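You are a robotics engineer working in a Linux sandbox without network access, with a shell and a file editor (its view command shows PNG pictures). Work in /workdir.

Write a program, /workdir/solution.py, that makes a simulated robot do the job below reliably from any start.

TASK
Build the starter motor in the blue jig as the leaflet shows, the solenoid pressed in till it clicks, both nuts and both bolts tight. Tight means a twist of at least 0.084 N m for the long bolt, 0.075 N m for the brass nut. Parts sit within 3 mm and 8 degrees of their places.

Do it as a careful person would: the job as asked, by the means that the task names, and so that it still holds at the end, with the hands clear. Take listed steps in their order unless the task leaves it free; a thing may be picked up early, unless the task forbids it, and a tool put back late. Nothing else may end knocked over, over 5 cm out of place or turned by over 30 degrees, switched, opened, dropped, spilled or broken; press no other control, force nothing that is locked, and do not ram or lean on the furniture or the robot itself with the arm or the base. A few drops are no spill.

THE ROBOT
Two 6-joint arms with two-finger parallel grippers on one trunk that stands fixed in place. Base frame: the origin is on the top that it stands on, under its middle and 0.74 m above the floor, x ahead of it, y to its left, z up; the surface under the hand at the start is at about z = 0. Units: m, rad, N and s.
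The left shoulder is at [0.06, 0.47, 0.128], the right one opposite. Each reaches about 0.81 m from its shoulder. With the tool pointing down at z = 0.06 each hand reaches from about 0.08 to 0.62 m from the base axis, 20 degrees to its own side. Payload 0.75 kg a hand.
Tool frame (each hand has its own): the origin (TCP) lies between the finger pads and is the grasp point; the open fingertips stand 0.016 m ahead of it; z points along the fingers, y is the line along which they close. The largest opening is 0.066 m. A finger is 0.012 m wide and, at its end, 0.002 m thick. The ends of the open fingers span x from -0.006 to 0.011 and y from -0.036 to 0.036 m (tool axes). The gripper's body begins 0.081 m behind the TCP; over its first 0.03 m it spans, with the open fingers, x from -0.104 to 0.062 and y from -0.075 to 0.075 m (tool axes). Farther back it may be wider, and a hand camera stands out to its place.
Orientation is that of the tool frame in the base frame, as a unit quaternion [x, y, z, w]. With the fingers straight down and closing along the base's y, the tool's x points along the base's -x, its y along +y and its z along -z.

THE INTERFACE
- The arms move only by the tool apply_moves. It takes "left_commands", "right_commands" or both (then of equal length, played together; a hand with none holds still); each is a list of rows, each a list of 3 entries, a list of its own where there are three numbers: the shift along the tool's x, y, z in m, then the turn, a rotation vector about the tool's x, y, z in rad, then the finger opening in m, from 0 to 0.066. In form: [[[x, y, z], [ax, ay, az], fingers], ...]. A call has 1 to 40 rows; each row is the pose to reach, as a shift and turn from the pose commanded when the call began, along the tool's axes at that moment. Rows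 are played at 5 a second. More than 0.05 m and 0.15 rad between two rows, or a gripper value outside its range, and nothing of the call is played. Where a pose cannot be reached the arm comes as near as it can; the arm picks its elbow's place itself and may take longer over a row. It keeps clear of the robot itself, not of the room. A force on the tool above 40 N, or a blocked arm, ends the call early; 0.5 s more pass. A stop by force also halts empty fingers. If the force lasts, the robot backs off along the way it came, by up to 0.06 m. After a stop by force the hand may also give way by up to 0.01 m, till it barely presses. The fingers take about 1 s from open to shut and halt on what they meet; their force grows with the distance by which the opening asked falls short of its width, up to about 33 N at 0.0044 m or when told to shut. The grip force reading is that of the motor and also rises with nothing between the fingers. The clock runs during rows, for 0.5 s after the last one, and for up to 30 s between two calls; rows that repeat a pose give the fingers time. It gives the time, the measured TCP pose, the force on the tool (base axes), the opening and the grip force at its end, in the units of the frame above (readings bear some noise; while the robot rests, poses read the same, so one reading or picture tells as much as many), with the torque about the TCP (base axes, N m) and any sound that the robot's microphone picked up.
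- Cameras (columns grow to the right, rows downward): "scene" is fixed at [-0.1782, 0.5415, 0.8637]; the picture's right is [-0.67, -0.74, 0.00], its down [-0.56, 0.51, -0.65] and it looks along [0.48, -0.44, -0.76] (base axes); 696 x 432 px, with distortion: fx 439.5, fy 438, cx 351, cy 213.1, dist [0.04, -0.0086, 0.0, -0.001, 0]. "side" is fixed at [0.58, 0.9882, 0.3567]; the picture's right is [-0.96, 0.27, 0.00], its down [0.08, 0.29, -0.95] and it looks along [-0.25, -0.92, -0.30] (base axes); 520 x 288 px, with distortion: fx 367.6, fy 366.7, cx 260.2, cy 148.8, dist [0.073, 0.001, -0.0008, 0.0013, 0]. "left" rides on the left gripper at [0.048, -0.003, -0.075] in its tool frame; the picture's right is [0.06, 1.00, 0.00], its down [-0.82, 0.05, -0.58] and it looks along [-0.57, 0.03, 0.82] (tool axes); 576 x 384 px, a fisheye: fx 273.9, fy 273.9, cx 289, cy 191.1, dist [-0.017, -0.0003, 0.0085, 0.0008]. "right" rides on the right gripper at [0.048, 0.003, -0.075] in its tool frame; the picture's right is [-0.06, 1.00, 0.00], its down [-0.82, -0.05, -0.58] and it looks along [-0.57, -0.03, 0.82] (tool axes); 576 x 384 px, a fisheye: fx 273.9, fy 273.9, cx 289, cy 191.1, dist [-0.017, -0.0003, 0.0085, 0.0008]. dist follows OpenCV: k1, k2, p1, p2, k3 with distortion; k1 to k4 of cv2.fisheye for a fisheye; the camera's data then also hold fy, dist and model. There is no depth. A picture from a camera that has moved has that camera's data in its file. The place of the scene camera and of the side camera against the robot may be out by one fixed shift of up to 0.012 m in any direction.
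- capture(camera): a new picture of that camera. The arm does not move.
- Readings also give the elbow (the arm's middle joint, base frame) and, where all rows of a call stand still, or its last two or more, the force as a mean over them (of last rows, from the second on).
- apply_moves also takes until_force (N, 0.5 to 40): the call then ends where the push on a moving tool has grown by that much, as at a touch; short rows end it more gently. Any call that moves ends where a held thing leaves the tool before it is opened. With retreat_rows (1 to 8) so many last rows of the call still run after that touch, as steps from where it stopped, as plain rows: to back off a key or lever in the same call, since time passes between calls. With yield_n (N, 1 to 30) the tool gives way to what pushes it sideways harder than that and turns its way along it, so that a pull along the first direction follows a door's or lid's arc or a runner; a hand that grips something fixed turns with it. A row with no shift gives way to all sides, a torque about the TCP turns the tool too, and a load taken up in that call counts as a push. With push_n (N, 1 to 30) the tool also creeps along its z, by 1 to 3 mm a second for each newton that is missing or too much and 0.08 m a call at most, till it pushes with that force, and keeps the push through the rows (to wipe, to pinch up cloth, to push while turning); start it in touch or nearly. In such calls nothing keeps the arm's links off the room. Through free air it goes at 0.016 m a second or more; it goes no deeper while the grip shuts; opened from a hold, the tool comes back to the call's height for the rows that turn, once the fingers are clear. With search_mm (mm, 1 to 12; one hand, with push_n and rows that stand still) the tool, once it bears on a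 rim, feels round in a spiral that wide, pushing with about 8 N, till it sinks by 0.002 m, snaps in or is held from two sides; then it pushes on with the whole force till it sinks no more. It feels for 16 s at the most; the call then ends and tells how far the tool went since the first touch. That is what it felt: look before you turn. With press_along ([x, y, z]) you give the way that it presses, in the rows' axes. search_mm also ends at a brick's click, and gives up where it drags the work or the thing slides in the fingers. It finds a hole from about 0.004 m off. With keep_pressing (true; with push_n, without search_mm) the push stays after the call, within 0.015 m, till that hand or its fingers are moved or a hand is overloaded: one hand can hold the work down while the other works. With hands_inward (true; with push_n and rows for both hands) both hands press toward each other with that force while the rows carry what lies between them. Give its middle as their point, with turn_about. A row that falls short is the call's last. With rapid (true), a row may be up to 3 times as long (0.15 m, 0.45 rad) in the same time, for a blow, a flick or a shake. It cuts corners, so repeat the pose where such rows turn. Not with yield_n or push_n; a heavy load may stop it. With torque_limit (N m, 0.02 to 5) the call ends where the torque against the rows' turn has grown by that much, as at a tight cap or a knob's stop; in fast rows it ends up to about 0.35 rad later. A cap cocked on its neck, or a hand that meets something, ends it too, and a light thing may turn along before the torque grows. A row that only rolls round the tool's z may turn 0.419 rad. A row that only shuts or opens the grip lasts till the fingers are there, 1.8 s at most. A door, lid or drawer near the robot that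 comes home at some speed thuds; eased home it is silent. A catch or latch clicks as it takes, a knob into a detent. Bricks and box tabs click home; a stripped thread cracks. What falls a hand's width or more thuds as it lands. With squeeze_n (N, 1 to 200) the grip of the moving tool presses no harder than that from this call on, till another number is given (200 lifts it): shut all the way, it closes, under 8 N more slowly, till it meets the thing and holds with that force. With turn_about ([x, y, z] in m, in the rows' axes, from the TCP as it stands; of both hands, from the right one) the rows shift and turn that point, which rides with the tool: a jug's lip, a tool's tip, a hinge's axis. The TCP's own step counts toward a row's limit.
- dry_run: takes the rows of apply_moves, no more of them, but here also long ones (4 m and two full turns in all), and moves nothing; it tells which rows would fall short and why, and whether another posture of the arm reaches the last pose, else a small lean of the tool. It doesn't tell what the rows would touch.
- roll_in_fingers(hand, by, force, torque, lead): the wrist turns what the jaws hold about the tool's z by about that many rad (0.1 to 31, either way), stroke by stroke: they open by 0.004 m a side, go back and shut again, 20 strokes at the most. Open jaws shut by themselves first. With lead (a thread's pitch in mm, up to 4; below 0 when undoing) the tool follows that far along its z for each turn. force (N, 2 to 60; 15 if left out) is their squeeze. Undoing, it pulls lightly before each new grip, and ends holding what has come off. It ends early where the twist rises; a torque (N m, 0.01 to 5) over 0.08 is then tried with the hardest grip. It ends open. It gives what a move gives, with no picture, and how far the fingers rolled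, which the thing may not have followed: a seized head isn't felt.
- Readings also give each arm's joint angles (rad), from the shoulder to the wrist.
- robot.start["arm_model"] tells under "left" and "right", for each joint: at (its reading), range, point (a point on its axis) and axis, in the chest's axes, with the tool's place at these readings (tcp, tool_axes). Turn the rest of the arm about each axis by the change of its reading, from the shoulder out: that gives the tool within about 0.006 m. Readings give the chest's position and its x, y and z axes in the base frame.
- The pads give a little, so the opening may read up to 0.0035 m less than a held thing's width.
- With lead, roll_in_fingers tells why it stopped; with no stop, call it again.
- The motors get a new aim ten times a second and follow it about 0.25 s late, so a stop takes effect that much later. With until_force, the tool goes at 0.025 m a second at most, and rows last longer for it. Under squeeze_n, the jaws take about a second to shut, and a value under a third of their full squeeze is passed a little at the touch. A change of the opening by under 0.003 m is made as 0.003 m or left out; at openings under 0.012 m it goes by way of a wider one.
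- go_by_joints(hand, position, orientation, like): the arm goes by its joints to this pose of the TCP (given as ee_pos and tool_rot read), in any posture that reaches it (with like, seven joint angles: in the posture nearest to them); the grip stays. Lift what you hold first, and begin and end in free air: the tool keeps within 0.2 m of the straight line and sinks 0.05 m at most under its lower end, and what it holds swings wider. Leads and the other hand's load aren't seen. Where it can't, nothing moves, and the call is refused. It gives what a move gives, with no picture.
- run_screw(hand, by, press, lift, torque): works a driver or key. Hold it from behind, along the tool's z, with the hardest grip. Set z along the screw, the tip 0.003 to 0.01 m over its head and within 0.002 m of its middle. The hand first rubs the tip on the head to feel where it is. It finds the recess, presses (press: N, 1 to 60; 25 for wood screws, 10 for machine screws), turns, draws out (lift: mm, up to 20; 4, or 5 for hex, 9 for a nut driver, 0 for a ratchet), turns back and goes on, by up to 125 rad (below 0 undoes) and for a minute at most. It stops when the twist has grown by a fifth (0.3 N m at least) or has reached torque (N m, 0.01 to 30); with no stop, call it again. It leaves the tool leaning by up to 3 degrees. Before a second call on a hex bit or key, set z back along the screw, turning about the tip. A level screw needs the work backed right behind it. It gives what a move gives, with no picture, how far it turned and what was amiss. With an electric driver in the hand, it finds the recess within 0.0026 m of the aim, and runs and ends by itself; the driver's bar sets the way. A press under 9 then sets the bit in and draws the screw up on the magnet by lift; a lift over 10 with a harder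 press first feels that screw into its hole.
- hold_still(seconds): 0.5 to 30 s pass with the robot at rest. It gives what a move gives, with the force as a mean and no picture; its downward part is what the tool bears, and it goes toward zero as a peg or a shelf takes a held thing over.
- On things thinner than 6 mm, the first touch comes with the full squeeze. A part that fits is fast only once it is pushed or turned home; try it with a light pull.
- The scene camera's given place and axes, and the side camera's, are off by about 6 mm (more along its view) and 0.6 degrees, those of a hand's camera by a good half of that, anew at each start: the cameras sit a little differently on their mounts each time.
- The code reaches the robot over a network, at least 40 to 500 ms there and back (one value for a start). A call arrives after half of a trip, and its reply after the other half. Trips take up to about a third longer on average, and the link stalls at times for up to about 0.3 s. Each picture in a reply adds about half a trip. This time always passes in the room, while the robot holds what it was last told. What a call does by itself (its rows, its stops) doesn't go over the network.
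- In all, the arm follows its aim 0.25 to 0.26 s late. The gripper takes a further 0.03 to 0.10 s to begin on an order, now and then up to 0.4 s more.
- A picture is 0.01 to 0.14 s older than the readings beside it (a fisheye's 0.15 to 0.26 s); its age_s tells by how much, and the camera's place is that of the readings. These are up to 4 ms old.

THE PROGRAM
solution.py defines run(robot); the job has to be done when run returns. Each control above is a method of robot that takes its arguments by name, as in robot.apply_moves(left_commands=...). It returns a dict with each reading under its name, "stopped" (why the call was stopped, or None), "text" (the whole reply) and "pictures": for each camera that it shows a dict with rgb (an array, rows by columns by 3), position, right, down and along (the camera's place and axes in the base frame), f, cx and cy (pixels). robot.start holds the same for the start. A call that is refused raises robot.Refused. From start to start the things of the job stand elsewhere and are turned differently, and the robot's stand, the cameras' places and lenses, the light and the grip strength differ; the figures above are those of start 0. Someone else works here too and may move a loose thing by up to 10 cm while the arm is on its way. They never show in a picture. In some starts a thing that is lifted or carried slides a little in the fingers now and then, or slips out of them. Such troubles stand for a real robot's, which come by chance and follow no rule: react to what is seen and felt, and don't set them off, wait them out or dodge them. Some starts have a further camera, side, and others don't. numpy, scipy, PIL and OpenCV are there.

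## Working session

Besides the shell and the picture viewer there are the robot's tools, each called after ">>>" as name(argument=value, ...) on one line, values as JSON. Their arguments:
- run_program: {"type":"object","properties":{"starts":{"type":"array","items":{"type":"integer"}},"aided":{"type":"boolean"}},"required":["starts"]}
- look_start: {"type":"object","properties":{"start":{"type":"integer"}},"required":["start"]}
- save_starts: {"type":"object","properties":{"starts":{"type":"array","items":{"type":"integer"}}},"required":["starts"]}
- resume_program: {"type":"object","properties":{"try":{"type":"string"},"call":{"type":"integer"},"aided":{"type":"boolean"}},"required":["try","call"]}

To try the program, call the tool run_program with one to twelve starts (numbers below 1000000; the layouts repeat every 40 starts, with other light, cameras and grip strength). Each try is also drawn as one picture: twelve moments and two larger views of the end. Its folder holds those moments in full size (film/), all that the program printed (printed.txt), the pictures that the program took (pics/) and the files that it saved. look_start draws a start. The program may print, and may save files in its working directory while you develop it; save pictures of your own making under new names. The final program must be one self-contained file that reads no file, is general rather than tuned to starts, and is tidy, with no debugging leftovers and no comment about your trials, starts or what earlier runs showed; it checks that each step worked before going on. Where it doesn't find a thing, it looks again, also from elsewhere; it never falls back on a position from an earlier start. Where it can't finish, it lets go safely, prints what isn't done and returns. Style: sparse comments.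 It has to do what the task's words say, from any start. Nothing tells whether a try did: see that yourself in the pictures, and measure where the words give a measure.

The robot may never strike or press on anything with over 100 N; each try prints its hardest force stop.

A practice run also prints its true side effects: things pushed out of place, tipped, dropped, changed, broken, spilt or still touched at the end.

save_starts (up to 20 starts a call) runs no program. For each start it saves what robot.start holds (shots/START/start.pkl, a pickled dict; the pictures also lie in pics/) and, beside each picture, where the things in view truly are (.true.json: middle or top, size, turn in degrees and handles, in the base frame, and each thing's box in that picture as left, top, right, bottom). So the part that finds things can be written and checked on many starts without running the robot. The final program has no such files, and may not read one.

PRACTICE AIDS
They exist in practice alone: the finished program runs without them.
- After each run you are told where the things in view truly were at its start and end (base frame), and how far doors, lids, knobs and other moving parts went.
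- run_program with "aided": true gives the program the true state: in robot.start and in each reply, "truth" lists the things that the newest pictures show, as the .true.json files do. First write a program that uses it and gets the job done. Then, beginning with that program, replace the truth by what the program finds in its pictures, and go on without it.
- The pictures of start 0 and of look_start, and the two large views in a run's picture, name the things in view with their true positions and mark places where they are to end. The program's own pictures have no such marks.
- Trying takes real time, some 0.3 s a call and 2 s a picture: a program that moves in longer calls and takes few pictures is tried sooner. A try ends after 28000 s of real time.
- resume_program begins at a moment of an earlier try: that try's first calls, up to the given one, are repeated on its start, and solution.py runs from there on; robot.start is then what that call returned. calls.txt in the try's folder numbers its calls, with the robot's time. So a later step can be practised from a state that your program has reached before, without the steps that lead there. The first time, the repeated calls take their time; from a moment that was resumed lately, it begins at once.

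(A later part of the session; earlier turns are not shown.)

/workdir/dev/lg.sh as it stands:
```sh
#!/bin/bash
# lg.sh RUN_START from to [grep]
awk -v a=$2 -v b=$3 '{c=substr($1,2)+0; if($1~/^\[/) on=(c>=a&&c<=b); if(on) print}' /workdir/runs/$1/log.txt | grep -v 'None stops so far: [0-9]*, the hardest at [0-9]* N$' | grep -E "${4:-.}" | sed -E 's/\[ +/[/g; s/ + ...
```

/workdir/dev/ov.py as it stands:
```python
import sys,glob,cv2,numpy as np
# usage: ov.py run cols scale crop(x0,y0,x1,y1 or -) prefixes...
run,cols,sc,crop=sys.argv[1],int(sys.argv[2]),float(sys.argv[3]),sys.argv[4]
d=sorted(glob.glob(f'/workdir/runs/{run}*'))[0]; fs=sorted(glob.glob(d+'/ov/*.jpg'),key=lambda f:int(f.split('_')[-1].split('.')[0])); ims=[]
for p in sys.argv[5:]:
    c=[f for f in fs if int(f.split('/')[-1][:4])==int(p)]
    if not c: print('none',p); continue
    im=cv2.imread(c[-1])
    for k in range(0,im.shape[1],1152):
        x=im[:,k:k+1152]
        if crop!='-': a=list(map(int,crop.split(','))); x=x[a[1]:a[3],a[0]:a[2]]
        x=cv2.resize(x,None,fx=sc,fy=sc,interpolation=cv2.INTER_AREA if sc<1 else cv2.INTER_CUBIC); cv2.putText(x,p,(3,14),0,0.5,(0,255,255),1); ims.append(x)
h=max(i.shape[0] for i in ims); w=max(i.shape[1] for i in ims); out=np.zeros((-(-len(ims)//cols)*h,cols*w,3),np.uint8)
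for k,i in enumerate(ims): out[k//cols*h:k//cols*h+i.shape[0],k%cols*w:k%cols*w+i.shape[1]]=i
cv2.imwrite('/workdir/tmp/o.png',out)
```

```bash
cd /workdir; W=170 dev/lg.sh 053_start122 585 612; echo; W=170 dev/lg.sh 053_start84 500 522;  echo; W=170 dev/lg.sh 053_start91 478 492; echo; W=170 dev/lg.sh 053_start91 610 630
```

```text
[586 884s] turn solenoid [89 88 64 67 70 67 64 53 48 51 71 69 57 60 61 60 68 65 56 63 44 54 64 90]
[586 884s] examine solenoid 2 [0.3 -0.2 -0.9 0.1 -0.7 -3.1] 0.64 91.46
[586 884s] plan right [np.int64(1), np.int64(33)] True -2.41 -1.90 [0. 20.]
[589 890s] locate solenoid [-0.2 -1.1 0. ] [0.5 -0.2 -0.2] tool [-0. -0.1 0.1 -0.2 -0. 0. ] 0.66
[592 894s] locate solenoid [-0. 0.1 0.1] [-0.2 -0. -0.1] tool [0. 0.1 0.1 0. -0. 0. ] 0.62
[596 898s] at grasp [-0.1 -0.4 0.2 0.1 -0. 0.2] [-1.6 -0.4 1.7]
[599 902s] gap 52.40 53.00 25.70 [-0.7 -0.3 2. 0. -0.1 -0.2]
[601 904s] held solenoid [1.1 0.2 -0.1 -0.1 0.5 -0.7] 0.59 0.59 0.00 
[601 904s] insert -0.35 [0. 6.]
[602 906s] route False 40 tilt 134.80 [0.4 0.8 1. 0.2 1.3 -2.5] [0.7 0.4 1.8 1.8 1.2 0.9] 0.26
[603 908s] reply apply_moves stopped in row 7 (right hand): the force on the tool passed its limit at 40 N (the readings are from after the stop); the commanded pose is n
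[604 909s] route False 44 tilt 140.20 [0.4 0.7 1.1 0.4 1.3 -2.1] [0.7 0.4 1.8 1.8 1.2 0.9] 1.74
[609 927s] held solenoid [-0.1 -0. 0.1 -0.2 0.4 -0.2] 0.67 0.67 -0.00 
[609 927s] study r[0.7 0.7 0.3] 0.68 l[-0.3 0.3 -0.6] 0.65 motor [0.2 -0.5]
[609 927s] over solenoid [0. -0. 0.1 -0.3 0.3 -0.5] 0.67 0.55 [('est-true', array([0.7, 0.2, 1.1]), 2, 2.6)]
[609 927s] gate [-2.2 2.9 18.7] [-1.3 2.3 -1.2]

[504 811s] locate barrel [-1.4 0.3 0.1] [-0.3 0.1 -2.5] tool [0.1 -0.2 0.3 0.1 0. 0. ] 0.60
[506 813s] locate barrel [0.2 -0.4 -0.5] [-0.1 0. -6.9] tool [0.1 -0.2 -0.7 0. 0. -0.1] 0.57
[507 815s] at grasp [-0.2 -0.4 -0.2 0.3 -0.1 -0.4] [-0.3 0. 2.4]
[508 816s] gap 4.30 2.50 32.60 [-1. 1. 0.5 -0. -0. 0.3]
[510 818s] held barrel [-0.5 1.7 0.8 -0.1 -0.8 -0.8] 0.62 0.62 -0.00 
[510 818s] insert -0.86 [0. 6.]
[512 824s] route False 44 tilt 5.99 [-1.5 0.7 1. 0.5 1.1 2.2] [-1. 0.1 1.2 0.2 1.4 2.7] 2.36
[512 824s] route True 44 tilt 5.99 [-1.5 0.7 1. 0.5 1.1 2.2] [-1. 0.1 1.2 0.2 1.4 2.7] 3.62
[513 829s] reply apply_moves stopped in row 3 (left hand): the force on the tool passed its limit at 40 N (the readings are from after the stop); the commanded pose is no
[514 837s] route True 26 tilt 0.00 [-1.5 0.7 1.1 0.4 1.1 2.3] [-1. 0.1 1.2 0.2 1.4 2.7] 0.39
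[519 853s] held barrel [4. -2.6 1.2 -1.8 -2.8 0.2] 0.62 0.62 0.00 
[519 853s] study l[1.1 -1.7 0.4] 0.62 r[0.2 -0.1 0.3] 0.61 motor [-0.3 -0. ]
[519 853s] over barrel [3.7 -2.7 1.1 -1.8 -2.6 1. ] 0.60 0.82 [('est-true', array([1.6, -0.8, 0.8]), 3, 2.8)]
[519 853s] gate [3.6 -0.6 8.6] [-1.4 -2.4 0.9]

[480 766s] held armature [0.1 0. -0.2 0.2 0. -0.1] 0.59 0.60 0.00 
[480 766s] study l[-0.7 0.8 -0.2] 0.67 r[-0.8 -0.9 -0.5] 0.58 motor [0.1 0. ]
[480 766s] over armature [0. 0.5 -0.4 0.6 0.1 0.1] 0.59 0.62 [('est-true', array([0.5, 0.4, 1.3]), 1, 1.2)]
[480 766s] gate [1.7 -0. 5.2] [1.1 0.3 0.6]
[485 777s] reply apply_moves stopped in row 5 (left hand): the force on the tool passed its limit at 40 N (the readings are from after the stop); the commanded pose is no
[490 783s] held armature [1.4 -1.7 0. -1. -0.8 -0.7] 0.57 0.56 -0.01 
[490 783s] study l[-0. -0.3 0.7] 0.61 r[-0.6 -0.2 0.1] 0.58 motor [0.2 0.2]
[490 783s] over armature [1.5 -1.7 -0.1 -1. -0.9 -0.1] 0.57 0.63 [('est-true', array([-1.3, -0.2, 0. ]), 1, 1.0)]
[490 783s] gate [2.2 -1.1 -6.1] [-0.3 -1. 0.6]

[610 970s] locate solenoid [-0.3 0.2 0.1] [0.6 -0.3 0.1] tool [-0.2 -0.1 0.1 0.1 -0. 0. ] 0.63
[614 976s] at grasp [0.5 0.7 -0.4 0. -0.1 0.1] [-0.5 -1.2 -2. ]
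[617 980s] gap 51.80 53.00 31.70 [0.4 1. -1.9 -0.1 -0.2 0.1]
[619 982s] held solenoid [-1.7 0.3 0.8 0.2 -0.2 -0.4] 0.61 0.61 0.00 
[619 982s] insert -0.49 [0. 6.]
[620 987s] route False 70 tilt 94.99 [0.8 0.8 0.9 0.1 1.5 1.2] [0.5 -0. 2.5 2. 1.3 -2.5] 4.46
[621 993s] reply apply_moves stopped in row 4 (right hand): the force on the tool passed its limit at 40 N (the readings are from after the stop); the commanded pose is n
[621 993s] route False 59 tilt 101.88 [0.8 0.8 0.9 0.2 1.4 0.9] [0.5 -0. 2.5 2. 1.3 -2.5] 4.15
[625 1011s] held solenoid [-0.7 -0.4 -0.3 -0.4 0.9 -0. ] 0.56 0.56 0.00 
[625 1011s] study r[0.1 -0.7 0.1] 0.80 l[-1.4 -1.3 -0.6] 0.69 motor [0.5 -0.6]
[625 1011s] over solenoid [-0.5 -0.4 -0.3 -0.4 0.8 -1.1] 0.56 0.66 [('est-true', array([-0.4, -0.2, 1.4]), 1, 1.1)]
[625 1011s] gate [3.6 4.5 12. ] [0.9 0.6 -1.6]
```

```bash
cd /workdir; W=170 dev/lg.sh 053_start122 791 922; echo; W=170 dev/lg.sh 053_start91 1277 1429
```

```text
[791 1195s] study l[-0.2 -0.3 0.1] 0.60 r[0.1 0.8 0.2] 0.59 motor [0.2 0.5]
[791 1195s] inspect nut [0.8 0.7 -0.1 0.6 0.1 5.1] 0.50 0.58
[791 1195s] TRUTH [('new solenoid', [0.324, 0.006, 0.153], -90.0, 0)]
[791 1195s] CHECKPOINT tighten nut rss 351 791 real 1131 wait 818 cpu 139
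[791 1195s] driver right 12.00 0.74 [19.5 -96.9 165.3]
[795 1207s] study r[-0.9 0.2 0.5] 0.69 motor [0.2 -0.2] [-0.2 -0.1 -0.3]
[795 1207s] look 7.00 0.00 [-0.4 0.1 -1. ] 0.71 []
[795 1207s] centre [1.5 3.6 -10.9]
[796 1209s] centre [0. -1.1 5.3]
[797 1210s] centre [-0.5 -0.6 -1.3]
[800 1212s] study r[0.7 -0.1 -0.2] 0.72 motor [0.2 -0.1] [-0.1 -0. 0.1]
[800 1212s] look 7.00 0.00 [-0.3 -0.1 -0.8] 0.68 []
[801 1214s] centre [0.1 0.6 3.9]
[802 1215s] centre [0. 0.6 0.4]
[803 1216s] grip 13.20 [-0.5 1.1 0.2]
[804 1221s] stroke -97.40 166.16 262.93 False 12.50 [-2.2 -4.5 0.5] 6.09 1.24
[806 1225s] centre [0.3 0.3 -2.5]
[807 1226s] centre [0.6 0. 2. ]
[808 1227s] centre [1.8 0.1 0.7]
[810 1230s] grip 14.50 [6.5 10. 7.4]
[811 1234s] reply apply_moves stopped in row 8 (right hand): the held thing left the tool; the commanded pose is now the measured one 
[813 1237s] TROUBLE the right wrist was stopped
[813 1237s] driver right 12.00 0.74 [19.5 -96.9 165.3]
[817 1246s] study r[-0.8 0.4 0.2] 0.67 motor [-0.2 0.5] [-0.1 0.2 0.4]
[817 1246s] look 6.09 0.00 [-0.2 -0.6 -0.2] 0.74 []
[817 1246s] centre [5.4 1. -10.5]
[818 1248s] centre [1.6 -1.1 -0.1]
[819 1249s] centre [0.4 -0.2 -0.1]
[821 1250s] study r[0.2 -0.3 0.1] 0.72 motor [0.3 0.2] [0. -0.2 -0.2]
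[821 1250s] look 6.09 0.00 [-0.2 -0.2 -0.8] 0.72 []
[822 1252s] centre [0.6 -0.1 1.2]
[823 1253s] centre [0. -0.2 -2.8]
[824 1254s] centre [-0.1 -0.3 -2.7]
[826 1256s] grip 13.00 [-4.3 -6.6 -5.1]
[827 1257s] reply apply_moves stopped in row 3 (right hand): the held thing left the tool; the commanded pose is now the measured one 
[829 1260s] TROUBLE the right wrist was stopped
[829 1260s] driver right 12.00 0.80 [19.5 -96.9 165.3]
[833 1266s] study r[-1.3 0.5 -0.1] 0.70 motor [0.1 0.4] [0.1 0.1 0.2]
[833 1266s] look 6.09 0.00 [-0.5 -0.4 -0.7] 0.69 []
[833 1266s] centre [3.8 3. -11.3]
[834 1268s] centre [1.9 -0.1 0.9]
[835 1269s] centre [1.8 -0.3 -0.7]
[838 1272s] study r[0.5 -0.2 0.2] 0.73 motor [0.2 0.1] [0.1 -0.1 0.2]
[838 1272s] look 6.09 0.00 [-0.3 -0.2 -1. ] 0.70 []
[839 1273s] centre [0.5 0.1 -0.4]
[840 1274s] grip 13.00 [-3. -6.3 -0.6]
[841 1276s] reply apply_moves stopped in row 3 (right hand): the held thing left the tool; the commanded pose is now the measured one 
[843 1279s] TROUBLE the right wrist was stopped
[843 1279s] driver right 12.00 0.79 [19.5 -96.9 165.3]
[847 1286s] study r[-0.7 -0.2 0.5] 0.72 motor [0.2 0.1] [0. 0.2 -0.3]
[847 1286s] look 6.09 0.00 [-0.3 -0.1 -1.4] 0.73 []
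[847 1286s] centre [1. 1.9 -10.9]
[848 1288s] centre [-0. 0.1 -4. ]
[849 1289s] centre [-0.1 -0.5 -3.1]
[852 1292s] study r[0.3 0.2 -0.3] 0.73 motor [0. 0.1] [0.1 -0.2 -0. ]
[852 1292s] look 6.09 0.00 [0.1 -0.1 -0.9] 0.73 []
[853 1293s] centre [-0.3 1.3 2.6]
[854 1294s] centre [0.2 0.2 -0.7]
[855 1295s] grip 12.10 [0.4 0.7 6.5]
[856 1299s] stroke -97.40 166.16 262.82 False 0.00 [4. 6.9 5.6] 6.09 3.05
[858 1302s] TROUBLE the fingers came off the nut
[858 1302s] driver right 12.00 0.79 [19.4 -96.9 165.3]
[861 1313s] study r[-0.5 -0.1 0.5] 0.72 motor [-0. -0.] [-0.1 0.1 0.1]
[861 1313s] look 6.09 -1.20 [-0.1 -0.1 -0.1] 0.73 []
[861 1313s] centre [1.4 2. -11.8]
[862 1315s] centre [0.1 0.4 -2.9]
[863 1316s] centre [-0.6 0.3 -1.3]
[866 1318s] study r[0.2 0.2 -0.4] 0.74 motor [0.1 -0. ] [0.1 -0.1 -0.3]
[866 1318s] look 6.09 -1.20 [-0. 0.1 -0.3] 0.72 []
[867 1320s] centre [0.2 -0.9 2.5]
[868 1320s] centre [0.1 -0.3 -1.6]
[869 1321s] centre [-0.4 -0.6 0.2]
[870 1322s] grip 15.20 [4. 6.4 6.7]
[871 1326s] stroke -97.40 166.16 263.39 False 14.30 [-1.7 -2.7 -0.4] 5.17 -0.06
[873 1331s] centre [0.3 -0.2 1.7]
[874 1332s] centre [0.2 -0.1 0.2]
[875 1333s] grip 14.30 [4.8 8.7 7.6]
[876 1336s] stroke -97.40 166.16 262.93 False 12.50 [-0.4 -0.7 0.2] 4.26 1.39
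[878 1342s] centre [0.6 -0. 0. ]
[879 1343s] grip 14.70 [4.9 7.4 4.6]
[880 1349s] stroke -97.40 166.16 263.22 False 12.50 [1.1 0.7 0.3] 3.35 -0.35
[882 1350s] study r[0.1 -0.3 0.3] 0.64 motor [0.2 -0.3] [-0. -0.2 -1.2]
[882 1350s] look 3.35 -0.94 [0.3 0.6 0.3] 0.66 []
[883 1353s] centre [0.6 -0.2 4. ]
[884 1354s] centre [0.4 1. 0.5]
[885 1355s] centre [0.4 0.3 -0.4]
[886 1356s] grip 12.50 [3.3 6. 4.4]
[887 1360s] stroke -17.19 166.16 182.89 False 12.50 [-1.9 -4. -0.9] 2.71 0.63
[889 1364s] centre [-0.1 -1. 2.3]
[890 1365s] centre [0.1 0.3 1.5]
[891 1366s] centre [0.1 0.3 1.4]
[893 1368s] grip 13.20 [-1.4 -1.9 0.1]
[894 1372s] stroke -5.73 166.16 171.20 False 12.50 [0.6 -0.2 0.2] 2.12 1.52
[896 1375s] centre [0.2 -0.5 -0.2]
[897 1377s] grip 12.80 [-1.5 -2.2 0.2]
[898 1380s] stroke -5.73 166.16 171.49 False 12.50 [2.4 1.8 0. ] 1.52 0.25
[900 1383s] centre [-0.2 -1.1 -0.2]
[901 1384s] centre [-0.2 -0.7 -1. ]
[902 1385s] centre [-0.3 -0.8 -1. ]
[904 1387s] grip 13.20 [0.3 2.4 2.8]
[905 1390s] stroke -5.73 166.16 171.31 False 12.50 [0.2 1. 0. ] 0.93 -0.21
[907 1391s] study r[0.3 -0.1 -0.4] 0.61 motor [-0.1 -0.2] [-0.1 -0.2 0.2]
[907 1391s] look 0.93 -0.68 [0.5 0.1 -0.7] 0.62 []
[908 1394s] centre [0. -1. 2.2]
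[909 1395s] centre [0.7 0.7 5.1]
[910 1397s] centre [0. -0.6 -1.4]
[912 1399s] grip 13.40 [-1. -1. 0.5]
[913 1409s] stroke -28.65 166.16 194.00 False 12.30 [-4.9 -6.5 -0.5] 0.25 1.38
[915 1412s] centre [-0.2 -0.3 0.5]
[916 1413s] grip 14.30 [-1.5 -2.5 -0.6]
[917 1417s] reply apply_moves stopped in row 9 (right hand): the torque grew by the amount asked; the commanded pose is now the measured one 
[919 1422s] reply apply_moves stopped in row 8 (right hand): the torque grew by the amount asked; the commanded pose is now the measured one 
[919 1422s] tighten False 148.40 12.10 -0.04
[920 1424s] reply apply_moves stopped in row 3 (right hand): the torque grew by the amount asked; the commanded pose is now the measured one 
[920 1424s] tighten False 149.60 12.10 0.02
[920 1424s] stroke 85.94 166.16 63.43 True 12.10 [3.2 6.2 5.2] 0.03 -0.00
[922 1427s] TRUTH [('new solenoid', [0.326, 0.006, 0.153], -90.0, 0)]
[922 1427s] CHECKPOINT place nut rss 351 922 real 1337 wait 1014 cpu 148
[922 1427s] plan right [np.int64(4), np.int64(2)] True -0.65 -0.40 [0. 20.]

[1277 2097s] TRUTH [('brush cover', [0.275, -0.08, 0.22], -90.0, 0), ('long bolt', [0.317, -0.08, 0.173], -94.0, 0), ('long bolt', [0.233, -0.08, 0.167], -137.0, 0)]
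[1277 2097s] CHECKPOINT tighten bolt rss 358 1277 real 2017 wait 1614 cpu 221
[1277 2097s] driver right 0.00 0.91 [19.4 -96.9 165.3]
[1280 2107s] study r[-0.8 -1.4 0.5] 0.59 motor [-0.2 0.2] [-0.5 -0.7 1.5]
[1280 2107s] look 7.00 0.00 [0.1 -0.2 0.9] 0.54 []
[1280 2107s] centre [0.7 -2.2 -16.2]
[1281 2110s] centre [0. -1.2 3.6]
[1282 2111s] centre [0.2 -0.8 0.1]
[1284 2112s] study r[-0.4 0. 0. ] 0.59 motor [-0. 0.1] [0.1 -0.3 -0.9]
[1284 2112s] look 7.00 0.00 [-0.3 -0.3 0.7] 0.51 []
[1285 2114s] centre [0.3 -0.9 -1.1]
[1286 2115s] centre [0.6 0.2 -0.3]
[1287 2117s] grip 9.50 [3.6 5.6 2. ]
[1288 2120s] stroke -97.40 166.16 262.82 False 9.50 [1. 1.4 0. ] 6.42 0.33
[1290 2125s] centre [0.6 -0.2 -0.6]
[1291 2126s] grip 10.50 [-1.6 -1. 0.8]
[1292 2130s] stroke -97.40 166.16 262.87 False 9.50 [-0.1 2.3 -0.2] 5.83 -0.11
[1294 2134s] centre [0.2 -1. 1.4]
[1295 2136s] centre [-0.8 0.9 -0.2]
[1296 2136s] centre [-0.4 -0.8 -0.6]
[1297 2138s] grip 10.10 [-4.6 -6.2 -2.4]
[1298 2141s] stroke -97.40 166.16 263.50 False 9.50 [5.1 7.9 2.9] 5.25 0.48
[1300 2145s] centre [0.6 -2.3 -0.3]
[1301 2146s] centre [0.5 0.7 2.3]
[1302 2148s] centre [0.1 -0.2 0.8]
[1303 2149s] grip 10.50 [1.8 1.6 1.3]
[1304 2153s] stroke -97.40 166.16 262.59 False 9.50 [3. 4.7 2.6] 4.66 0.88
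[1306 2155s] study r[-2.1 -0.1 0.1] 0.59 motor [-0.1 -0.4] [0.2 -0.3 -0.1]
[1306 2155s] look 4.66 0.00 [0.1 0.4 1. ] 0.57 []
[1307 2159s] centre [1.3 0.8 0.5]
[1308 2160s] centre [1.6 1.2 -1.1]
[1309 2161s] centre [0.6 0.2 -1.7]
[1311 2163s] grip 10.50 [3. 4.5 3.7]
[1312 2166s] stroke -97.40 166.16 262.99 False 9.50 [0. 2.3 0.5] 4.08 0.57
[1314 2171s] centre [0.9 -0.1 -0.7]
[1315 2172s] centre [-0.8 0.3 -0.3]
[1316 2173s] grip 10.50 [-2.6 -4.2 0. ]
[1317 2177s] stroke -97.40 166.16 263.22 False 9.10 [1.6 3.3 -0.1] 3.49 0.76
[1319 2182s] centre [0.5 -1. -0.5]
[1320 2183s] centre [-0.4 0.6 -0.7]
[1321 2184s] grip 10.50 [5.6 5.7 6.4]
[1322 2187s] stroke -97.40 166.16 262.99 False 9.50 [-3.9 -5. -2.3] 2.91 0.37
[1324 2192s] centre [0.6 -0.9 0. ]
[1325 2193s] centre [0.8 -0.1 0.4]
[1326 2194s] grip 10.10 [2.1 2.8 2.9]
[1327 2197s] stroke -97.40 166.16 263.10 False 9.50 [-3.6 -6.2 -1.1] 2.32 -0.66
[1329 2199s] study r[-0.3 -0.1 -0.3] 0.61 motor [0.1 0.2] [0.3 0.2 -0.2]
[1329 2199s] look 2.32 0.00 [0.2 -0.3 0. ] 0.62 []
[1330 2203s] centre [1.3 1. -0.4]
[1331 2204s] centre [0. -1.2 -0.7]
[1332 2205s] centre [0.1 -0.4 2.6]
[1334 2207s] grip 10.90 [-0.1 0.7 3.4]
[1335 2211s] stroke -97.40 166.16 262.87 False 9.10 [2. 3.1 0. ] 1.74 -1.81
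[1337 2216s] centre [0.7 -0.5 2.6]
[1338 2217s] centre [-0.4 0.3 -0.9]
[1339 2218s] grip 10.10 [-5.5 -7.6 -0.6]
[1340 2221s] reply apply_moves stopped in row 5 (right hand): the held thing left the tool; the commanded pose is now the measured one 
[1342 2224s] TROUBLE the right wrist was stopped
[1342 2224s] driver right 0.00 0.94 [19.5 -96.9 165.3]
[1346 2232s] study r[-2. -0.2 0.9] 0.60 motor [0.2 0.4] [-0.4 0. 0.7]
[1346 2232s] look 1.74 0.00 [-0.2 -0.4 -0.1] 0.58 []
[1346 2232s] centre [0.5 -2.6 -11.4]
[1347 2234s] centre [-0.7 -0.8 2.3]
[1348 2235s] centre [0.2 -0.3 -3.2]
[1351 2238s] study r[0.4 0.2 0.3] 0.60 motor [0.2 0.3] [0.4 -0.3 -0.3]
[1351 2238s] look 1.74 0.00 [-0.4 -0.4 -0.4] 0.55 []
[1352 2239s] centre [0.6 1.2 0.9]
[1353 2240s] centre [-0.3 0. -0.7]
[1354 2242s] grip 10.10 [-1.7 -3. -0.3]
[1355 2244s] reply apply_moves stopped in row 5 (right hand): the held thing left the tool; the commanded pose is now the measured one 
[1357 2247s] TROUBLE the right wrist was stopped
[1357 2247s] driver right 0.00 0.93 [19.5 -96.9 165.3]
[1361 2254s] study r[-1.6 -0.9 0.9] 0.59 motor [0. 0.2] [-0.4 0.2 0.4]
[1361 2254s] look 1.74 0.00 [-0.1 -0.5 -0. ] 0.58 []
[1361 2254s] centre [-0. -3. -12.8]
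[1362 2257s] centre [-1.1 -0.1 -1.5]
[1363 2258s] centre [0.3 0.9 2.7]
[1366 2260s] study r[0.3 0. -0. ] 0.60 motor [0.1 0.1] [0.2 0. -0.4]
[1366 2260s] look 1.74 0.00 [-0.3 -0.3 -1. ] 0.56 []
[1367 2262s] centre [-0.4 -0.3 0.7]
[1368 2263s] grip 10.50 [3.9 6.3 6.3]
[1369 2266s] reply apply_moves stopped in row 5 (right hand): the held thing left the tool; the commanded pose is now the measured one 
[1371 2269s] TROUBLE the right wrist was stopped
[1371 2269s] driver right 0.00 0.93 [19.5 -96.9 165.3]
[1375 2276s] study r[-1.4 -1.4 0.9] 0.59 motor [-0. 0.2] [-0.2 0.1 0.3]
[1375 2276s] look 1.74 0.00 [-0.3 -0.7 -0.3] 0.62 []
[1375 2276s] centre [0.8 -3.2 -15.1]
[1376 2279s] centre [-1.6 -0.7 -0.4]
[1377 2280s] centre [-1.1 -0.9 -0.6]
[1380 2282s] study r[-0.3 0.4 0.2] 0.60 motor [-0. 0.] [0.4 -0.4 -0.1]
[1380 2282s] look 1.74 0.00 [-0.2 -0.1 -0.5] 0.54 []
[1381 2284s] centre [0.6 0.3 -1.8]
[1382 2285s] centre [0.2 -0.8 -1.7]
[1383 2286s] centre [0.4 0.1 1.8]
[1385 2288s] grip 10.50 [-1.6 -1.3 -1. ]
[1386 2291s] reply apply_moves stopped in row 7 (right hand): the held thing left the tool; the commanded pose is now the measured one 
[1388 2294s] TROUBLE the right wrist was stopped
[1388 2294s] driver right 0.00 0.93 [19.5 -96.9 165.3]
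[1392 2302s] study r[-1.6 -1. 0.8] 0.61 motor [-0.3 -0.2] [-0.2 0.4 0.1]
[1392 2302s] look 1.74 0.00 [0.2 0. 0.2] 0.58 []
[1392 2302s] centre [-2. -1.2 -16.1]
[1393 2304s] centre [-2. -1. 0.1]
[1394 2305s] centre [-0.7 -1.9 -0.1]
[1397 2308s] study r[0.4 0.1 0.3] 0.61 motor [0.3 -0.1] [0.2 -0.1 -0.2]
[1397 2308s] look 1.74 0.00 [-0.4 0.1 -1.6] 0.54 []
[1398 2310s] centre [-1.1 1.2 -0.1]
[1399 2310s] centre [0.2 -0. -2.5]
[1400 2311s] centre [0.3 -0.5 0.3]
[1401 2312s] grip 11.20 [-0.1 -1.7 0. ]
[1402 2316s] stroke -97.40 166.16 262.99 False 9.80 [-0.5 -0.6 0.1] 1.16 0.33
[1404 2320s] centre [0.5 -1. -1.9]
[1405 2321s] centre [0.2 0.3 -0.4]
[1406 2322s] grip 10.10 [1.5 2.8 0.1]
[1407 2325s] reply apply_moves stopped in row 8 (right hand): the torque grew by the amount asked; the commanded pose is now the measured one 
[1409 2329s] reply apply_moves stopped in row 4 (right hand): the torque grew by the amount asked; the commanded pose is now the measured one 
[1409 2329s] tighten False -46.41 8.80 0.05
[1410 2330s] reply apply_moves stopped in row 3 (right hand): the torque grew by the amount asked; the commanded pose is now the measured one 
[1410 2330s] tighten False -44.92 8.80 0.04
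[1410 2330s] stroke -97.40 166.16 52.25 True 8.80 [-2.5 -2.5 0.5] 1.04 1.73
[1412 2333s] TRUTH [('brush cover', [0.276, -0.079, 0.22], -89.0, 0), ('long bolt', [0.317, -0.079, 0.167], -136.0, 0), ('long bolt', [0.233, -0.08, 0.167], -137.0, 0)]
[1412 2333s] CHECKPOINT tighten bolt rss 358 1412 real 2284 wait 1871 cpu 231
[1412 2333s] driver right 0.00 1.19 [19.5 -96.9 165.3]
[1416 2339s] study r[-0.5 -1.6 0.6] 0.66 motor [0.1 0. ] [-0.8 0. 0.1]
[1416 2339s] look 1.79 0.00 [-0.1 -0.2 -1.5] 0.58 []
[1416 2339s] centre [0.1 -2.9 -16.7]
[1417 2342s] centre [-0.7 0.6 -0.4]
[1419 2343s] study r[0.2 -0.6 -0.1] 0.65 motor [0. -0.] [-0.3 0.2 -0.1]
[1419 2343s] look 1.79 0.00 [-0. -0.1 -1.5] 0.59 []
[1420 2344s] centre [-1.4 0.5 -0.7]
[1421 2345s] centre [1.1 -0.4 1. ]
[1422 2346s] centre [-0.4 -0.7 0.4]
[1423 2348s] grip 9.10 [-1.7 -2.8 -0.8]
[1424 2350s] reply apply_moves stopped in row 4 (right hand): the torque grew by the amount asked; the commanded pose is now the measured one 
[1426 2356s] reply apply_moves stopped in row 11 (right hand): the torque grew by the amount asked; the commanded pose is now the measured one 
[1426 2356s] tighten False -20.40 8.80 -0.07
[1427 2358s] reply apply_moves stopped in row 3 (right hand): the torque grew by the amount asked; the commanded pose is now the measured one 
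[1427 2358s] tighten False -18.28 8.80 -0.08
[1427 2358s] stroke -97.40 166.16 79.01 True 8.80 [-1.5 -2.6 0.2] 1.61 0.12
[1429 2360s] TRUTH [('brush cover', [0.276, -0.079, 0.219], -89.0, 0), ('long bolt', [0.317, -0.079, 0.167], -136.0, 0), ('long bolt', [0.233, -0.08, 0.167], 144.0, 0)]
[1429 2360s] CHECKPOINT end 1429 real 2322 wait 1906 cpu 233
```

```bash
cd /workdir; W=170 dev/lg.sh 053_start91 459 503; sed -n 480,492p runs/053_start91/calls.txt; python3 dev/ov.py 053_start91 2 0.6 - 480 490
```

```text
[459 731s] study l[-0.8 0.2 0.2] 0.67 r[1. 0.1 -0.2] 0.66 motor [0.1 -0. ]
[459 731s] inspect bearing [-1.1 0.1 0.6 -0.4 0.8 -0.2] 0.51 0.54
[459 731s] TRUTH [('nose casting', [0.273, -0.095, 0.079], -90.0, 0), ('bearing plate', [0.275, -0.081, 0.125], 82.0, 0)]
[459 731s] CHECKPOINT place armature rss 358 459 real 665 wait 369 cpu 125
[459 731s] plan left [np.int64(19), np.int64(5)] True -0.60 -0.60 [0. 20.]
[462 741s] locate armature [-0.4 -1. 0.1] [-0.4 0.1 0.4] tool [0.6 0.2 0.5 -0.1 0.2 0. ] 0.66
[465 744s] locate armature [0. 0.3 -0.1] [0.2 -0. 1.9] tool [-0.4 -0.1 -0. 0. -0.1 0. ] 0.64
[469 750s] at grasp [-1. 0.9 -2.5 -0.6 -0.3 0.4] [1.5 1. -2.4]
[472 753s] gap 27.30 27.80 31.70 [-1.6 1.4 -3.3 -0.7 -0.3 0.5]
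[474 755s] held armature [-1.6 -0.9 -3.6 -0.4 1. 1.2] 0.56 0.57 0.01 
[474 755s] insert -0.00 [0. 6.]
[476 760s] route True 60 tilt 0.00 [-0.1 -0.6 2.5 -0.6 1. 1.4] [-1.1 0.5 0.8 -0.2 1.3 0.3] 0.05
[480 766s] held armature [0.1 0. -0.2 0.2 0. -0.1] 0.59 0.60 0.00 
[480 766s] study l[-0.7 0.8 -0.2] 0.67 r[-0.8 -0.9 -0.5] 0.58 motor [0.1 0. ]
[480 766s] over armature [0. 0.5 -0.4 0.6 0.1 0.1] 0.59 0.62 [('est-true', array([0.5, 0.4, 1.3]), 1, 1.2)]
[480 766s] gate [1.7 -0. 5.2] [1.1 0.3 0.6]
[485 777s] reply apply_moves stopped in row 5 (left hand): the force on the tool passed its limit at 40 N (the readings are from after the stop); the commanded pose is no
[490 783s] held armature [1.4 -1.7 0. -1. -0.8 -0.7] 0.57 0.56 -0.01 
[490 783s] study l[-0. -0.3 0.7] 0.61 r[-0.6 -0.2 0.1] 0.58 motor [0.2 0.2]
[490 783s] over armature [1.5 -1.7 -0.1 -1. -0.9 -0.1] 0.57 0.63 [('est-true', array([-1.3, -0.2, 0. ]), 1, 1.0)]
[490 783s] gate [2.2 -1.1 -6.1] [-0.3 -1. 0.6]
[495 790s] lower 21.83 [0.3 0. -4.6] [6.5 -15.3 -2.1] 27.30
[496 792s] lower 8.61 [-0.4 1.3 -0.7] [5.2 -12.5 -2.8] 27.30
[497 794s] lower 0.00 [-0.3 1.2 0.6] [5.8 -11.9 -0.9] 27.30
[498 795s] pressed [-0.1 0.7 0.8] [5. -11.6 0.5] 27.30
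[498 795s] down [-0.2 0.7 0.8 -0.3 -0.3 -0.3]
[503 799s] study l[0.4 0.4 -0.4] 0.63 r[0.4 -0.1 -0.5] 0.58 motor [0.1 -0.2]
[503 799s] inspect armature [0. 0.7 0.6 -0.1 -0.1 0.7] 0.60 0.61
[503 799s] TRUTH [('nose casting', [0.273, -0.095, 0.079], -90.0, 0), ('armature', [0.276, -0.08, 0.167], 173.0, 0)]
[503 799s] CHECKPOINT place barrel rss 358 503 real 720 wait 419 cpu 129
[503 799s] plan right [np.int64(7), np.int64(14)] True -1.08 -0.20 [0. 20.]
480 767.1 s capture
481 769.1 s apply_moves
482 771.1 s apply_moves
483 773.3 s apply_moves
484 775.3 s apply_moves
485 776.9 s apply_moves
486 779.3 s apply_moves
487 781.1 s apply_moves
488 782.6 s apply_moves
489 782.9 s capture
490 783.3 s capture
491 785.4 s apply_moves
492 786.4 s apply_moves
```

View /workdir/tmp/o.png

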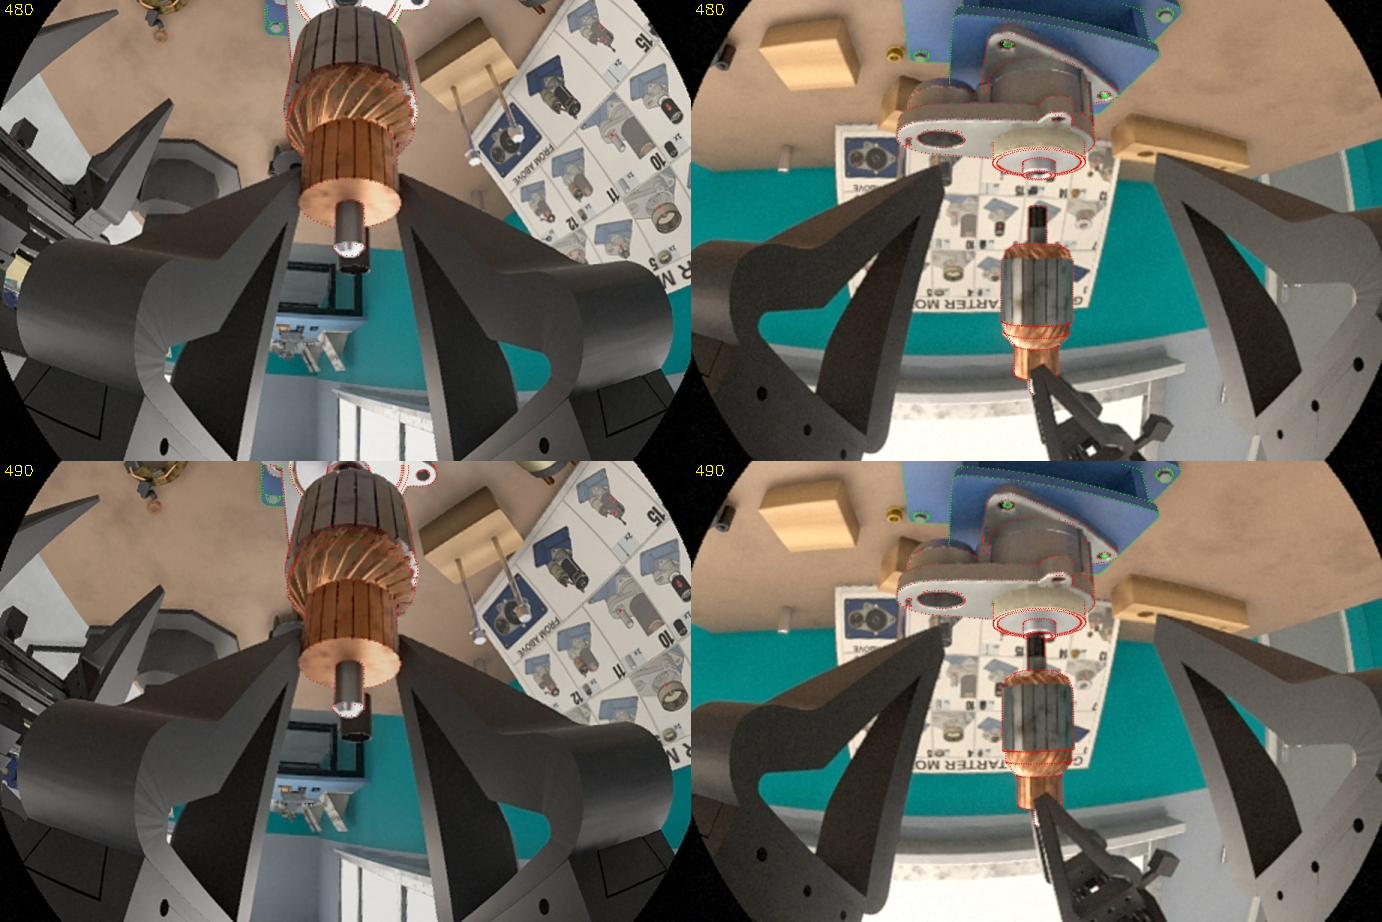

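```bash
cd /workdir; W=170 dev/lg.sh 053_start120 218 300 | head -50; echo; W=170 dev/lg.sh 053_start122 132 160; echo;  W=170 dev/lg.sh 053_start103 263 300; echo; W=170 dev/lg.sh 053_start81 91 166 'plan |lower 0|pressed|caught|down|inspect|TROUBLE|TRUTH|reply|CHECK|over|gate'
```

```text
[218 362s] study l[0. -0.2 -0.1] 0.70 r[-0.3 0.3 -0.2] 0.61 motor [-0. 0.1]
[218 362s] inspect ring [0.3 0.3 -0.3 -0.1 0.4 0.1] 0.51 0.51
[218 362s] TRUTH [('nose casting', [0.323, 0.055, 0.079], -90.0, 0), ('ring gear', [0.325, 0.069, 0.111], 22.0, 0)]
[218 362s] CHECKPOINT place carrier rss 357 218 real 402 wait 178 cpu 71
[222 370s] turn carrier [72 72 37 29 27 37 43 72]
[222 370s] examine carrier 2 [0.2 0.9 -0. -0.5 -0.7 1.4] 0.63 0.82
[222 370s] plan left [np.int64(6), np.int64(7)] True -1.74 -0.40 [0. 20.]
[225 385s] locate carrier [0.1 -0.3 -0.1] [-0.3 0.9 -0.7] tool [0.3 -0.2 -0.6 0.2 0.3 0.1] 0.79
[229 390s] locate carrier [-0.3 0.3 0.1] [0.1 0.1 0.3] tool [0.2 0.1 0.1 -0. 0. -0. ] 0.67
[233 395s] at grasp [-0.9 0.1 1.6 -0.1 -0.1 -0. ] [11.3 -0.1 0.6]
[236 399s] gap 0.00 32.10 21.50 [-1.4 1. 1.6 -0.1 -0.2 -0.2]
[238 402s] TROUBLE the fingers missed the carrier
[238 402s] plan left [np.int64(6), np.int64(13)] True -1.99 -0.60 [0. 20.]
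[241 417s] locate carrier [-1.1 0.5 -0.1] [-0.3 1.2 12.2] tool [-0.6 0.2 -0.3 -0.3 -0.3 0.3] 0.05
[241 417s] TROUBLE the carrier isn't where it was
[250 434s] found carrier 6.16 [4.6 1.5] [627.6 382.3 13.8] 74.61
[254 444s] turn carrier [32 45 46 70 69 45 33 29]
[254 444s] examine carrier 2 [-0.2 -0.9 0.3 -0.2 1.1 52.4] 0.61 73.91
[254 444s] plan left [np.int64(6), np.int64(20)] True -2.59 -0.80 [0. 20.]
[257 462s] locate carrier [-1.5 -0.7 0.3] [0.3 0.3 0. ] tool [0.5 -0.9 1.3 0.2 0. -0.1] 0.58
[259 464s] locate carrier [0.1 0.5 -0. ] [0.7 -0.3 0.4] tool [-0.1 -0.2 -0.1 0.1 -0. -0. ] 0.58
[263 469s] at grasp [1. -0.9 0.3 0.1 0.1 0. ] [-0.2 -0.1 -4.6]
[266 472s] gap 31.50 32.10 25.50 [-1.5 -0.2 -1.2 0.3 -0.1 -0.3]
[268 474s] held carrier [0.3 -0.6 -0. -0.9 -0.1 -0.1] 0.54 0.54 -0.00 
[268 474s] insert -1.50 [15. 6.]
[269 480s] route False 33 tilt 75.27 [-0.4 0.5 1.6 1. 0.9 -0.8] [-0.7 0.1 1.6 -0.6 1.1 -1.9] 0.56
[271 486s] reply apply_moves stopped in row 7 (left hand): the held thing left the tool; the commanded pose is now the measured one heard: thud
[271 486s] TROUBLE in insert the carrier slipped out of the fingers
[271 486s] TROUBLE the carrier slipped out of the fingers
[281 501s] found carrier 16.66 [6.5 1.7] [433.2 63. 32.7] 30.68
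[285 509s] turn carrier [65 65 41 37 34 35 41 65]
[285 509s] examine carrier 2 [-0.8 0.1 1.3 0.1 0.2 -0.7] 0.65 31.07
[285 509s] plan left [np.int64(22), np.int64(1)] True -2.70 -0.80 [0. 20.]
[288 528s] locate carrier [0.3 0.1 -0.2] [-0. -0.1 0. ] tool [-0.1 -0.1 -0.8 0. 0. -0. ] 0.68
[290 530s] locate carrier [0. 0.2 0. ] [0.1 0.2 -0.2] tool [-0.1 -0.1 0. -0. -0. -0. ] 0.67
[294 535s] at grasp [-1.1 -0. -0.7 0. -0.1 0.1] [8. -7.9 0.9]
[297 538s] gap 31.50 32.10 25.90 [-0.4 -0.9 -0.6 0.1 0. -0. ]
[299 540s] held carrier [0.2 0.7 -0. 0.4 -0.3 0.1] 0.65 0.65 -0.00 
[299 540s] insert -1.50 [15. 6.]
[300 544s] route False 27 tilt 31.32 [-0.8 0.6 1.1 -0. 1.3 0.4] [-0.8 0.1 1.6 -0.6 1.1 1.2] 0.34

[132 242s] study l[0.1 0.1 -0.6] 0.74 r[-1.3 -0.3 0.3] 0.71 motor [0. 0.]
[132 242s] inspect nose [0.3 0.2 -0.4 -0.2 -0.3 0.1] 0.61 0.62
[132 242s] TRUTH [('nose casting', [0.324, 0.055, 0.079], -90.0, 0)]
[132 242s] CHECKPOINT place pinion rss 351 132 real 272 wait 114 cpu 44
[132 242s] plan left [np.int64(5), np.int64(8)] True -0.75 -0.00 [0. 20.]
[135 258s] locate pinion [-0.4 0.7 0.1] [-0.2 0. -1.6] tool [0.1 -0.1 0.3 0. -0. -0. ] 0.77
[139 263s] locate pinion [-0. 0. 0.3] [0.3 -0.1 0.6] tool [0. -0. 0.5 -0. 0. 0. ] 0.78
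[143 269s] at grasp [1.1 -2.1 -3.6 0.6 0.1 0. ] [-8.5 7.2 -1.2]
[145 272s] TROUBLE the fingers missed the pinion
[145 272s] plan left [np.int64(20), np.int64(8)] True -0.85 -0.00 [0. 20.]
[148 288s] locate pinion [0.4 -0.9 -0. ] [0.1 0.4 1. ] tool [0.2 0.1 -0. -0.1 -0. 0. ] 0.82
[150 290s] locate pinion [0.1 0.1 -0. ] [0.1 0.1 -0.2] tool [-0. -0.1 -0. 0. -0. -0. ] 0.79
[154 295s] at grasp [0.8 -0.1 0.8 0. 0.3 0.1] [0.5 0.1 -2.8]
[157 299s] gap 24.90 25.80 26.40 [1.3 -0.3 -1.1 0. 0.4 0.1]
[159 300s] held pinion [0.3 -0.7 0.8 -0.9 -0.4 0.3] 0.76 0.75 -0.00 
[159 300s] insert -0.85 [9. 6.]
[160 307s] route True 17 tilt 0.00 [-0.8 0.8 0.8 0. 1.6 0.3] [-1. 0.5 1. 0. 1.7 -0.2] 0.24

[263 416s] study l[0.7 -0.3 0.3] 0.67 r[0.7 -0.4 -0.2] 0.59 motor [0.1 -0. ]
[263 416s] inspect ring [0.1 -0.5 0.2 0.3 -0.7 -1. ] 0.54 0.55
[263 416s] TRUTH [('nose casting', [0.323, 0.055, 0.079], -90.0, 0), ('ring gear', [0.325, 0.069, 0.111], 87.0, 0)]
[263 416s] CHECKPOINT place carrier rss 376 263 real 465 wait 202 cpu 97
[267 424s] turn carrier [29 28 23 13 14 20 21 28]
[267 424s] examine carrier 2 [1.6 -0.1 -1.8 -0.8 -0.9 1. ] 0.44 74.91
[267 424s] plan left [np.int64(22), np.int64(7)] True -3.05 -0.40 [0. 12.]
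[270 442s] locate carrier [0.1 -1.6 -0. ] [0.9 0.2 -1.3] tool [0. -0. -0.3 0.1 -0.3 0.1] 0.65
[272 444s] locate carrier [0. 0.3 -0. ] [0.5 -0.2 0.5] tool [-0.1 -0.1 0.1 0. -0.1 -0. ] 0.63
[273 445s] reply apply_moves None left hand out of reach, approached as far as the arm can: row 3 (row 3: the arm would meet the robot's body; short by 0.006 m and 0.0 ra
[273 445s] at grasp [0.6 -0.1 -13. 0.5 -0.2 0.1] [0.8 0.9 2.3]
[275 447s] TROUBLE the fingers missed the carrier
[275 447s] plan left [np.int64(22), np.int64(13)] True -3.05 -0.60 [0. 12.]
[279 469s] locate carrier [-0.7 1.4 0. ] [-0.8 -0.6 0. ] tool [-0. -0.1 0.3 -0. -0.3 -0.2] 0.57
[281 470s] locate carrier [-0.2 0.1 0.1] [-0.1 0.4 0. ] tool [0. -0.2 0.1 0.1 -0. 0. ] 0.57
[282 472s] reply apply_moves None left hand out of reach, approached as far as the arm can: row 5 (row 5: the arm would meet the robot's body; short by 0.005 m and 0.0 ra
[282 472s] at grasp [0.2 -0.7 -5.5 0.1 -0.1 0. ] [0.7 1.6 2.8]
[284 475s] TROUBLE the fingers missed the carrier
[284 475s] plan left [np.int64(22), np.int64(10)] True -3.71 -1.00 [0. 12.]
[288 495s] locate carrier [0.5 -0.8 -0.1] [-0.2 -0.4 -0.2] tool [0.1 -0.2 -0.3 0.1 0.1 -0.1] 0.57
[290 497s] locate carrier [0.3 -0.2 -0. ] [0.8 0.3 0.3] tool [0.1 -0.2 -0. 0. -0.1 0. ] 0.56
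[291 499s] at grasp [-0.1 0. -0.4 0.1 -0.3 0.1] [0.4 1.3 2. ]
[294 502s] gap 31.40 32.10 29.40 [-0.6 -0.1 0.5 0.2 -0.3 0.1]
[296 504s] held carrier [1. 1.1 0.3 0.6 -0.3 2.2] 0.60 0.60 -0.00 
[296 504s] insert -1.49 [15. 6.]
[297 505s] route False 62 tilt 74.12 [0.3 -0.2 2.5 -0.4 1.3 1.9] [-1.3 0.5 1.1 0.9 1.7 1.5] 0.28

[91 159s] found cover 37.26 [6.7 2.3] [351.4 -451.6 20.3] 0.27
[91 159s] turn cover [126 125 76 63 68 71 67 67 62 61 75 131 133 132 64 65 66 66 70 68 66 64 74 126]
[91 159s] CHECKPOINT place nose rss 355 91 real 227 wait 75 cpu 42
[95 196s] plan left [np.int64(7), np.int64(24)] True -0.42 -0.30 [0. 20.]
[110 222s] over nose [-0.8 0.1 0. -0.7 0.7 0.5] 0.53 0.53 [('est-true', array([5.5, 9.7, -1. ]), 1, 1.2)]
[110 222s] gate [-1.5 0.2 6.9] [-0.9 0.7 0.6]
[117 230s] over nose [0.1 -0.2 -0.1 -0.3 -0. -0.1] 0.54 0.54 [('est-true', array([5.6, 8.8, -0.9]), 0, 0.3)]
[117 230s] gate [-0.1 -0. -3.2] [-0.3 -0.2 -0.2]
[121 237s] lower 0.00 [-0.3 -0. 6.4] [1.3 -3.3 5.5] 6.70
[122 239s] pressed [-0.4 -0.1 6.3] [0. 0.6 10.5] 6.70
[122 239s] caught 6.31 [0. 0.]
[125 240s] over nose [0.4 0.4 0.3 0.6 -0.3 -0.4] 0.54 0.53 [('est-true', array([5.6, 9.3, -0.5]), 1, 1.3)]
[125 240s] gate [-0.2 1.7 5.7] [1. -0.8 -0.3]
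[130 248s] caught 9.72 [0. 0.]
[137 257s] lower 0.00 [0.9 0.5 7.2] [0.6 -0.4 11.1] 6.70
[138 259s] pressed [0.4 0.6 6.4] [-1. 2.5 14.6] 6.70
[138 259s] caught 6.41 [-0.4 -0.7]
[145 267s] lower 0.00 [-1.1 -0.3 7.1] [2.3 -7.3 5.7] 6.70
[146 269s] pressed [-1.8 0.1 6.2] [-4.5 7.3 9.4] 6.70
[146 269s] caught 6.20 [1. -0.3]
[151 276s] over nose [-0.3 1.3 0.2 1.2 0.2 0. ] 0.54 0.57 0.48 [('est-true', array([5.5, 9.9, -1.1]), 1, 1.3)]
[151 276s] gate [-0.3 1.8 2.4] [1.3 -0.1 -0.1]
[160 286s] lower 0.00 [-0.7 -1.1 0.2] [7.8 -13.7 0.2] 6.70
[161 287s] pressed [-0.3 -1.7 0.5] [5.3 -11. 4.6] 6.70
[161 287s] down [1. -1. 0.5 -0.1 -1. -0.5]
[166 291s] inspect nose [-0.6 -0.6 -0.1 0. -0.1 0.1] 0.57 0.57
[166 291s] TRUTH [('nose casting', [0.323, -0.044, 0.079], -90.0, 0)]
[166 291s] CHECKPOINT place pinion rss 355 166 real 301 wait 139 cpu 46
[166 291s] plan left [np.int64(18), np.int64(6)] True -1.44 -0.40 [0. 20.]
```

```bash
cd /workdir; python3 dev/ov.py 053_start120 3 0.55 - 225 229 241 259 268 299; grep -n -A8 'def make_carrier' src/c_models.py; grep -n PLANET_PINS src/c_models.py | head -1; grep carrier runs/053_start120/met.txt
```

```text
65:def make_carrier():
66-    return Shape([
67-        tube(STEEL, 5.5, 0, 61), tube(STEEL, 21.9, 61, 64.7),
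68-        *[Turned(STEEL, [(0, 64.7), (2.9, 64.7), (2.9, 75.3), (2.9 - 1.2, 75.3 + 1.3), (0, 75.3 + 1.3)], at)
69-          for at in PLANET_PINS]], 1.2, 0.6)
70-
71-
72-def make_planet():
73-    return Shape([tube(DARK, 9.7, 0, 12), Turned(COPPER, [(2.4, 0), (5, 0), (5, 12.4), (2.4, 12.4)]),
6:PLANET_PINS = [polar(15.2, a) for a in (90, 210, 330)]
{'name': 'planet carrier', 'centre': [0.662, 0.43, 0.038], 'size': [0.043, 0.043, 0.076], 'yaw': -55.0, 'tilt': 0, 'foot_top_z': [0.0, 0.077]}
```

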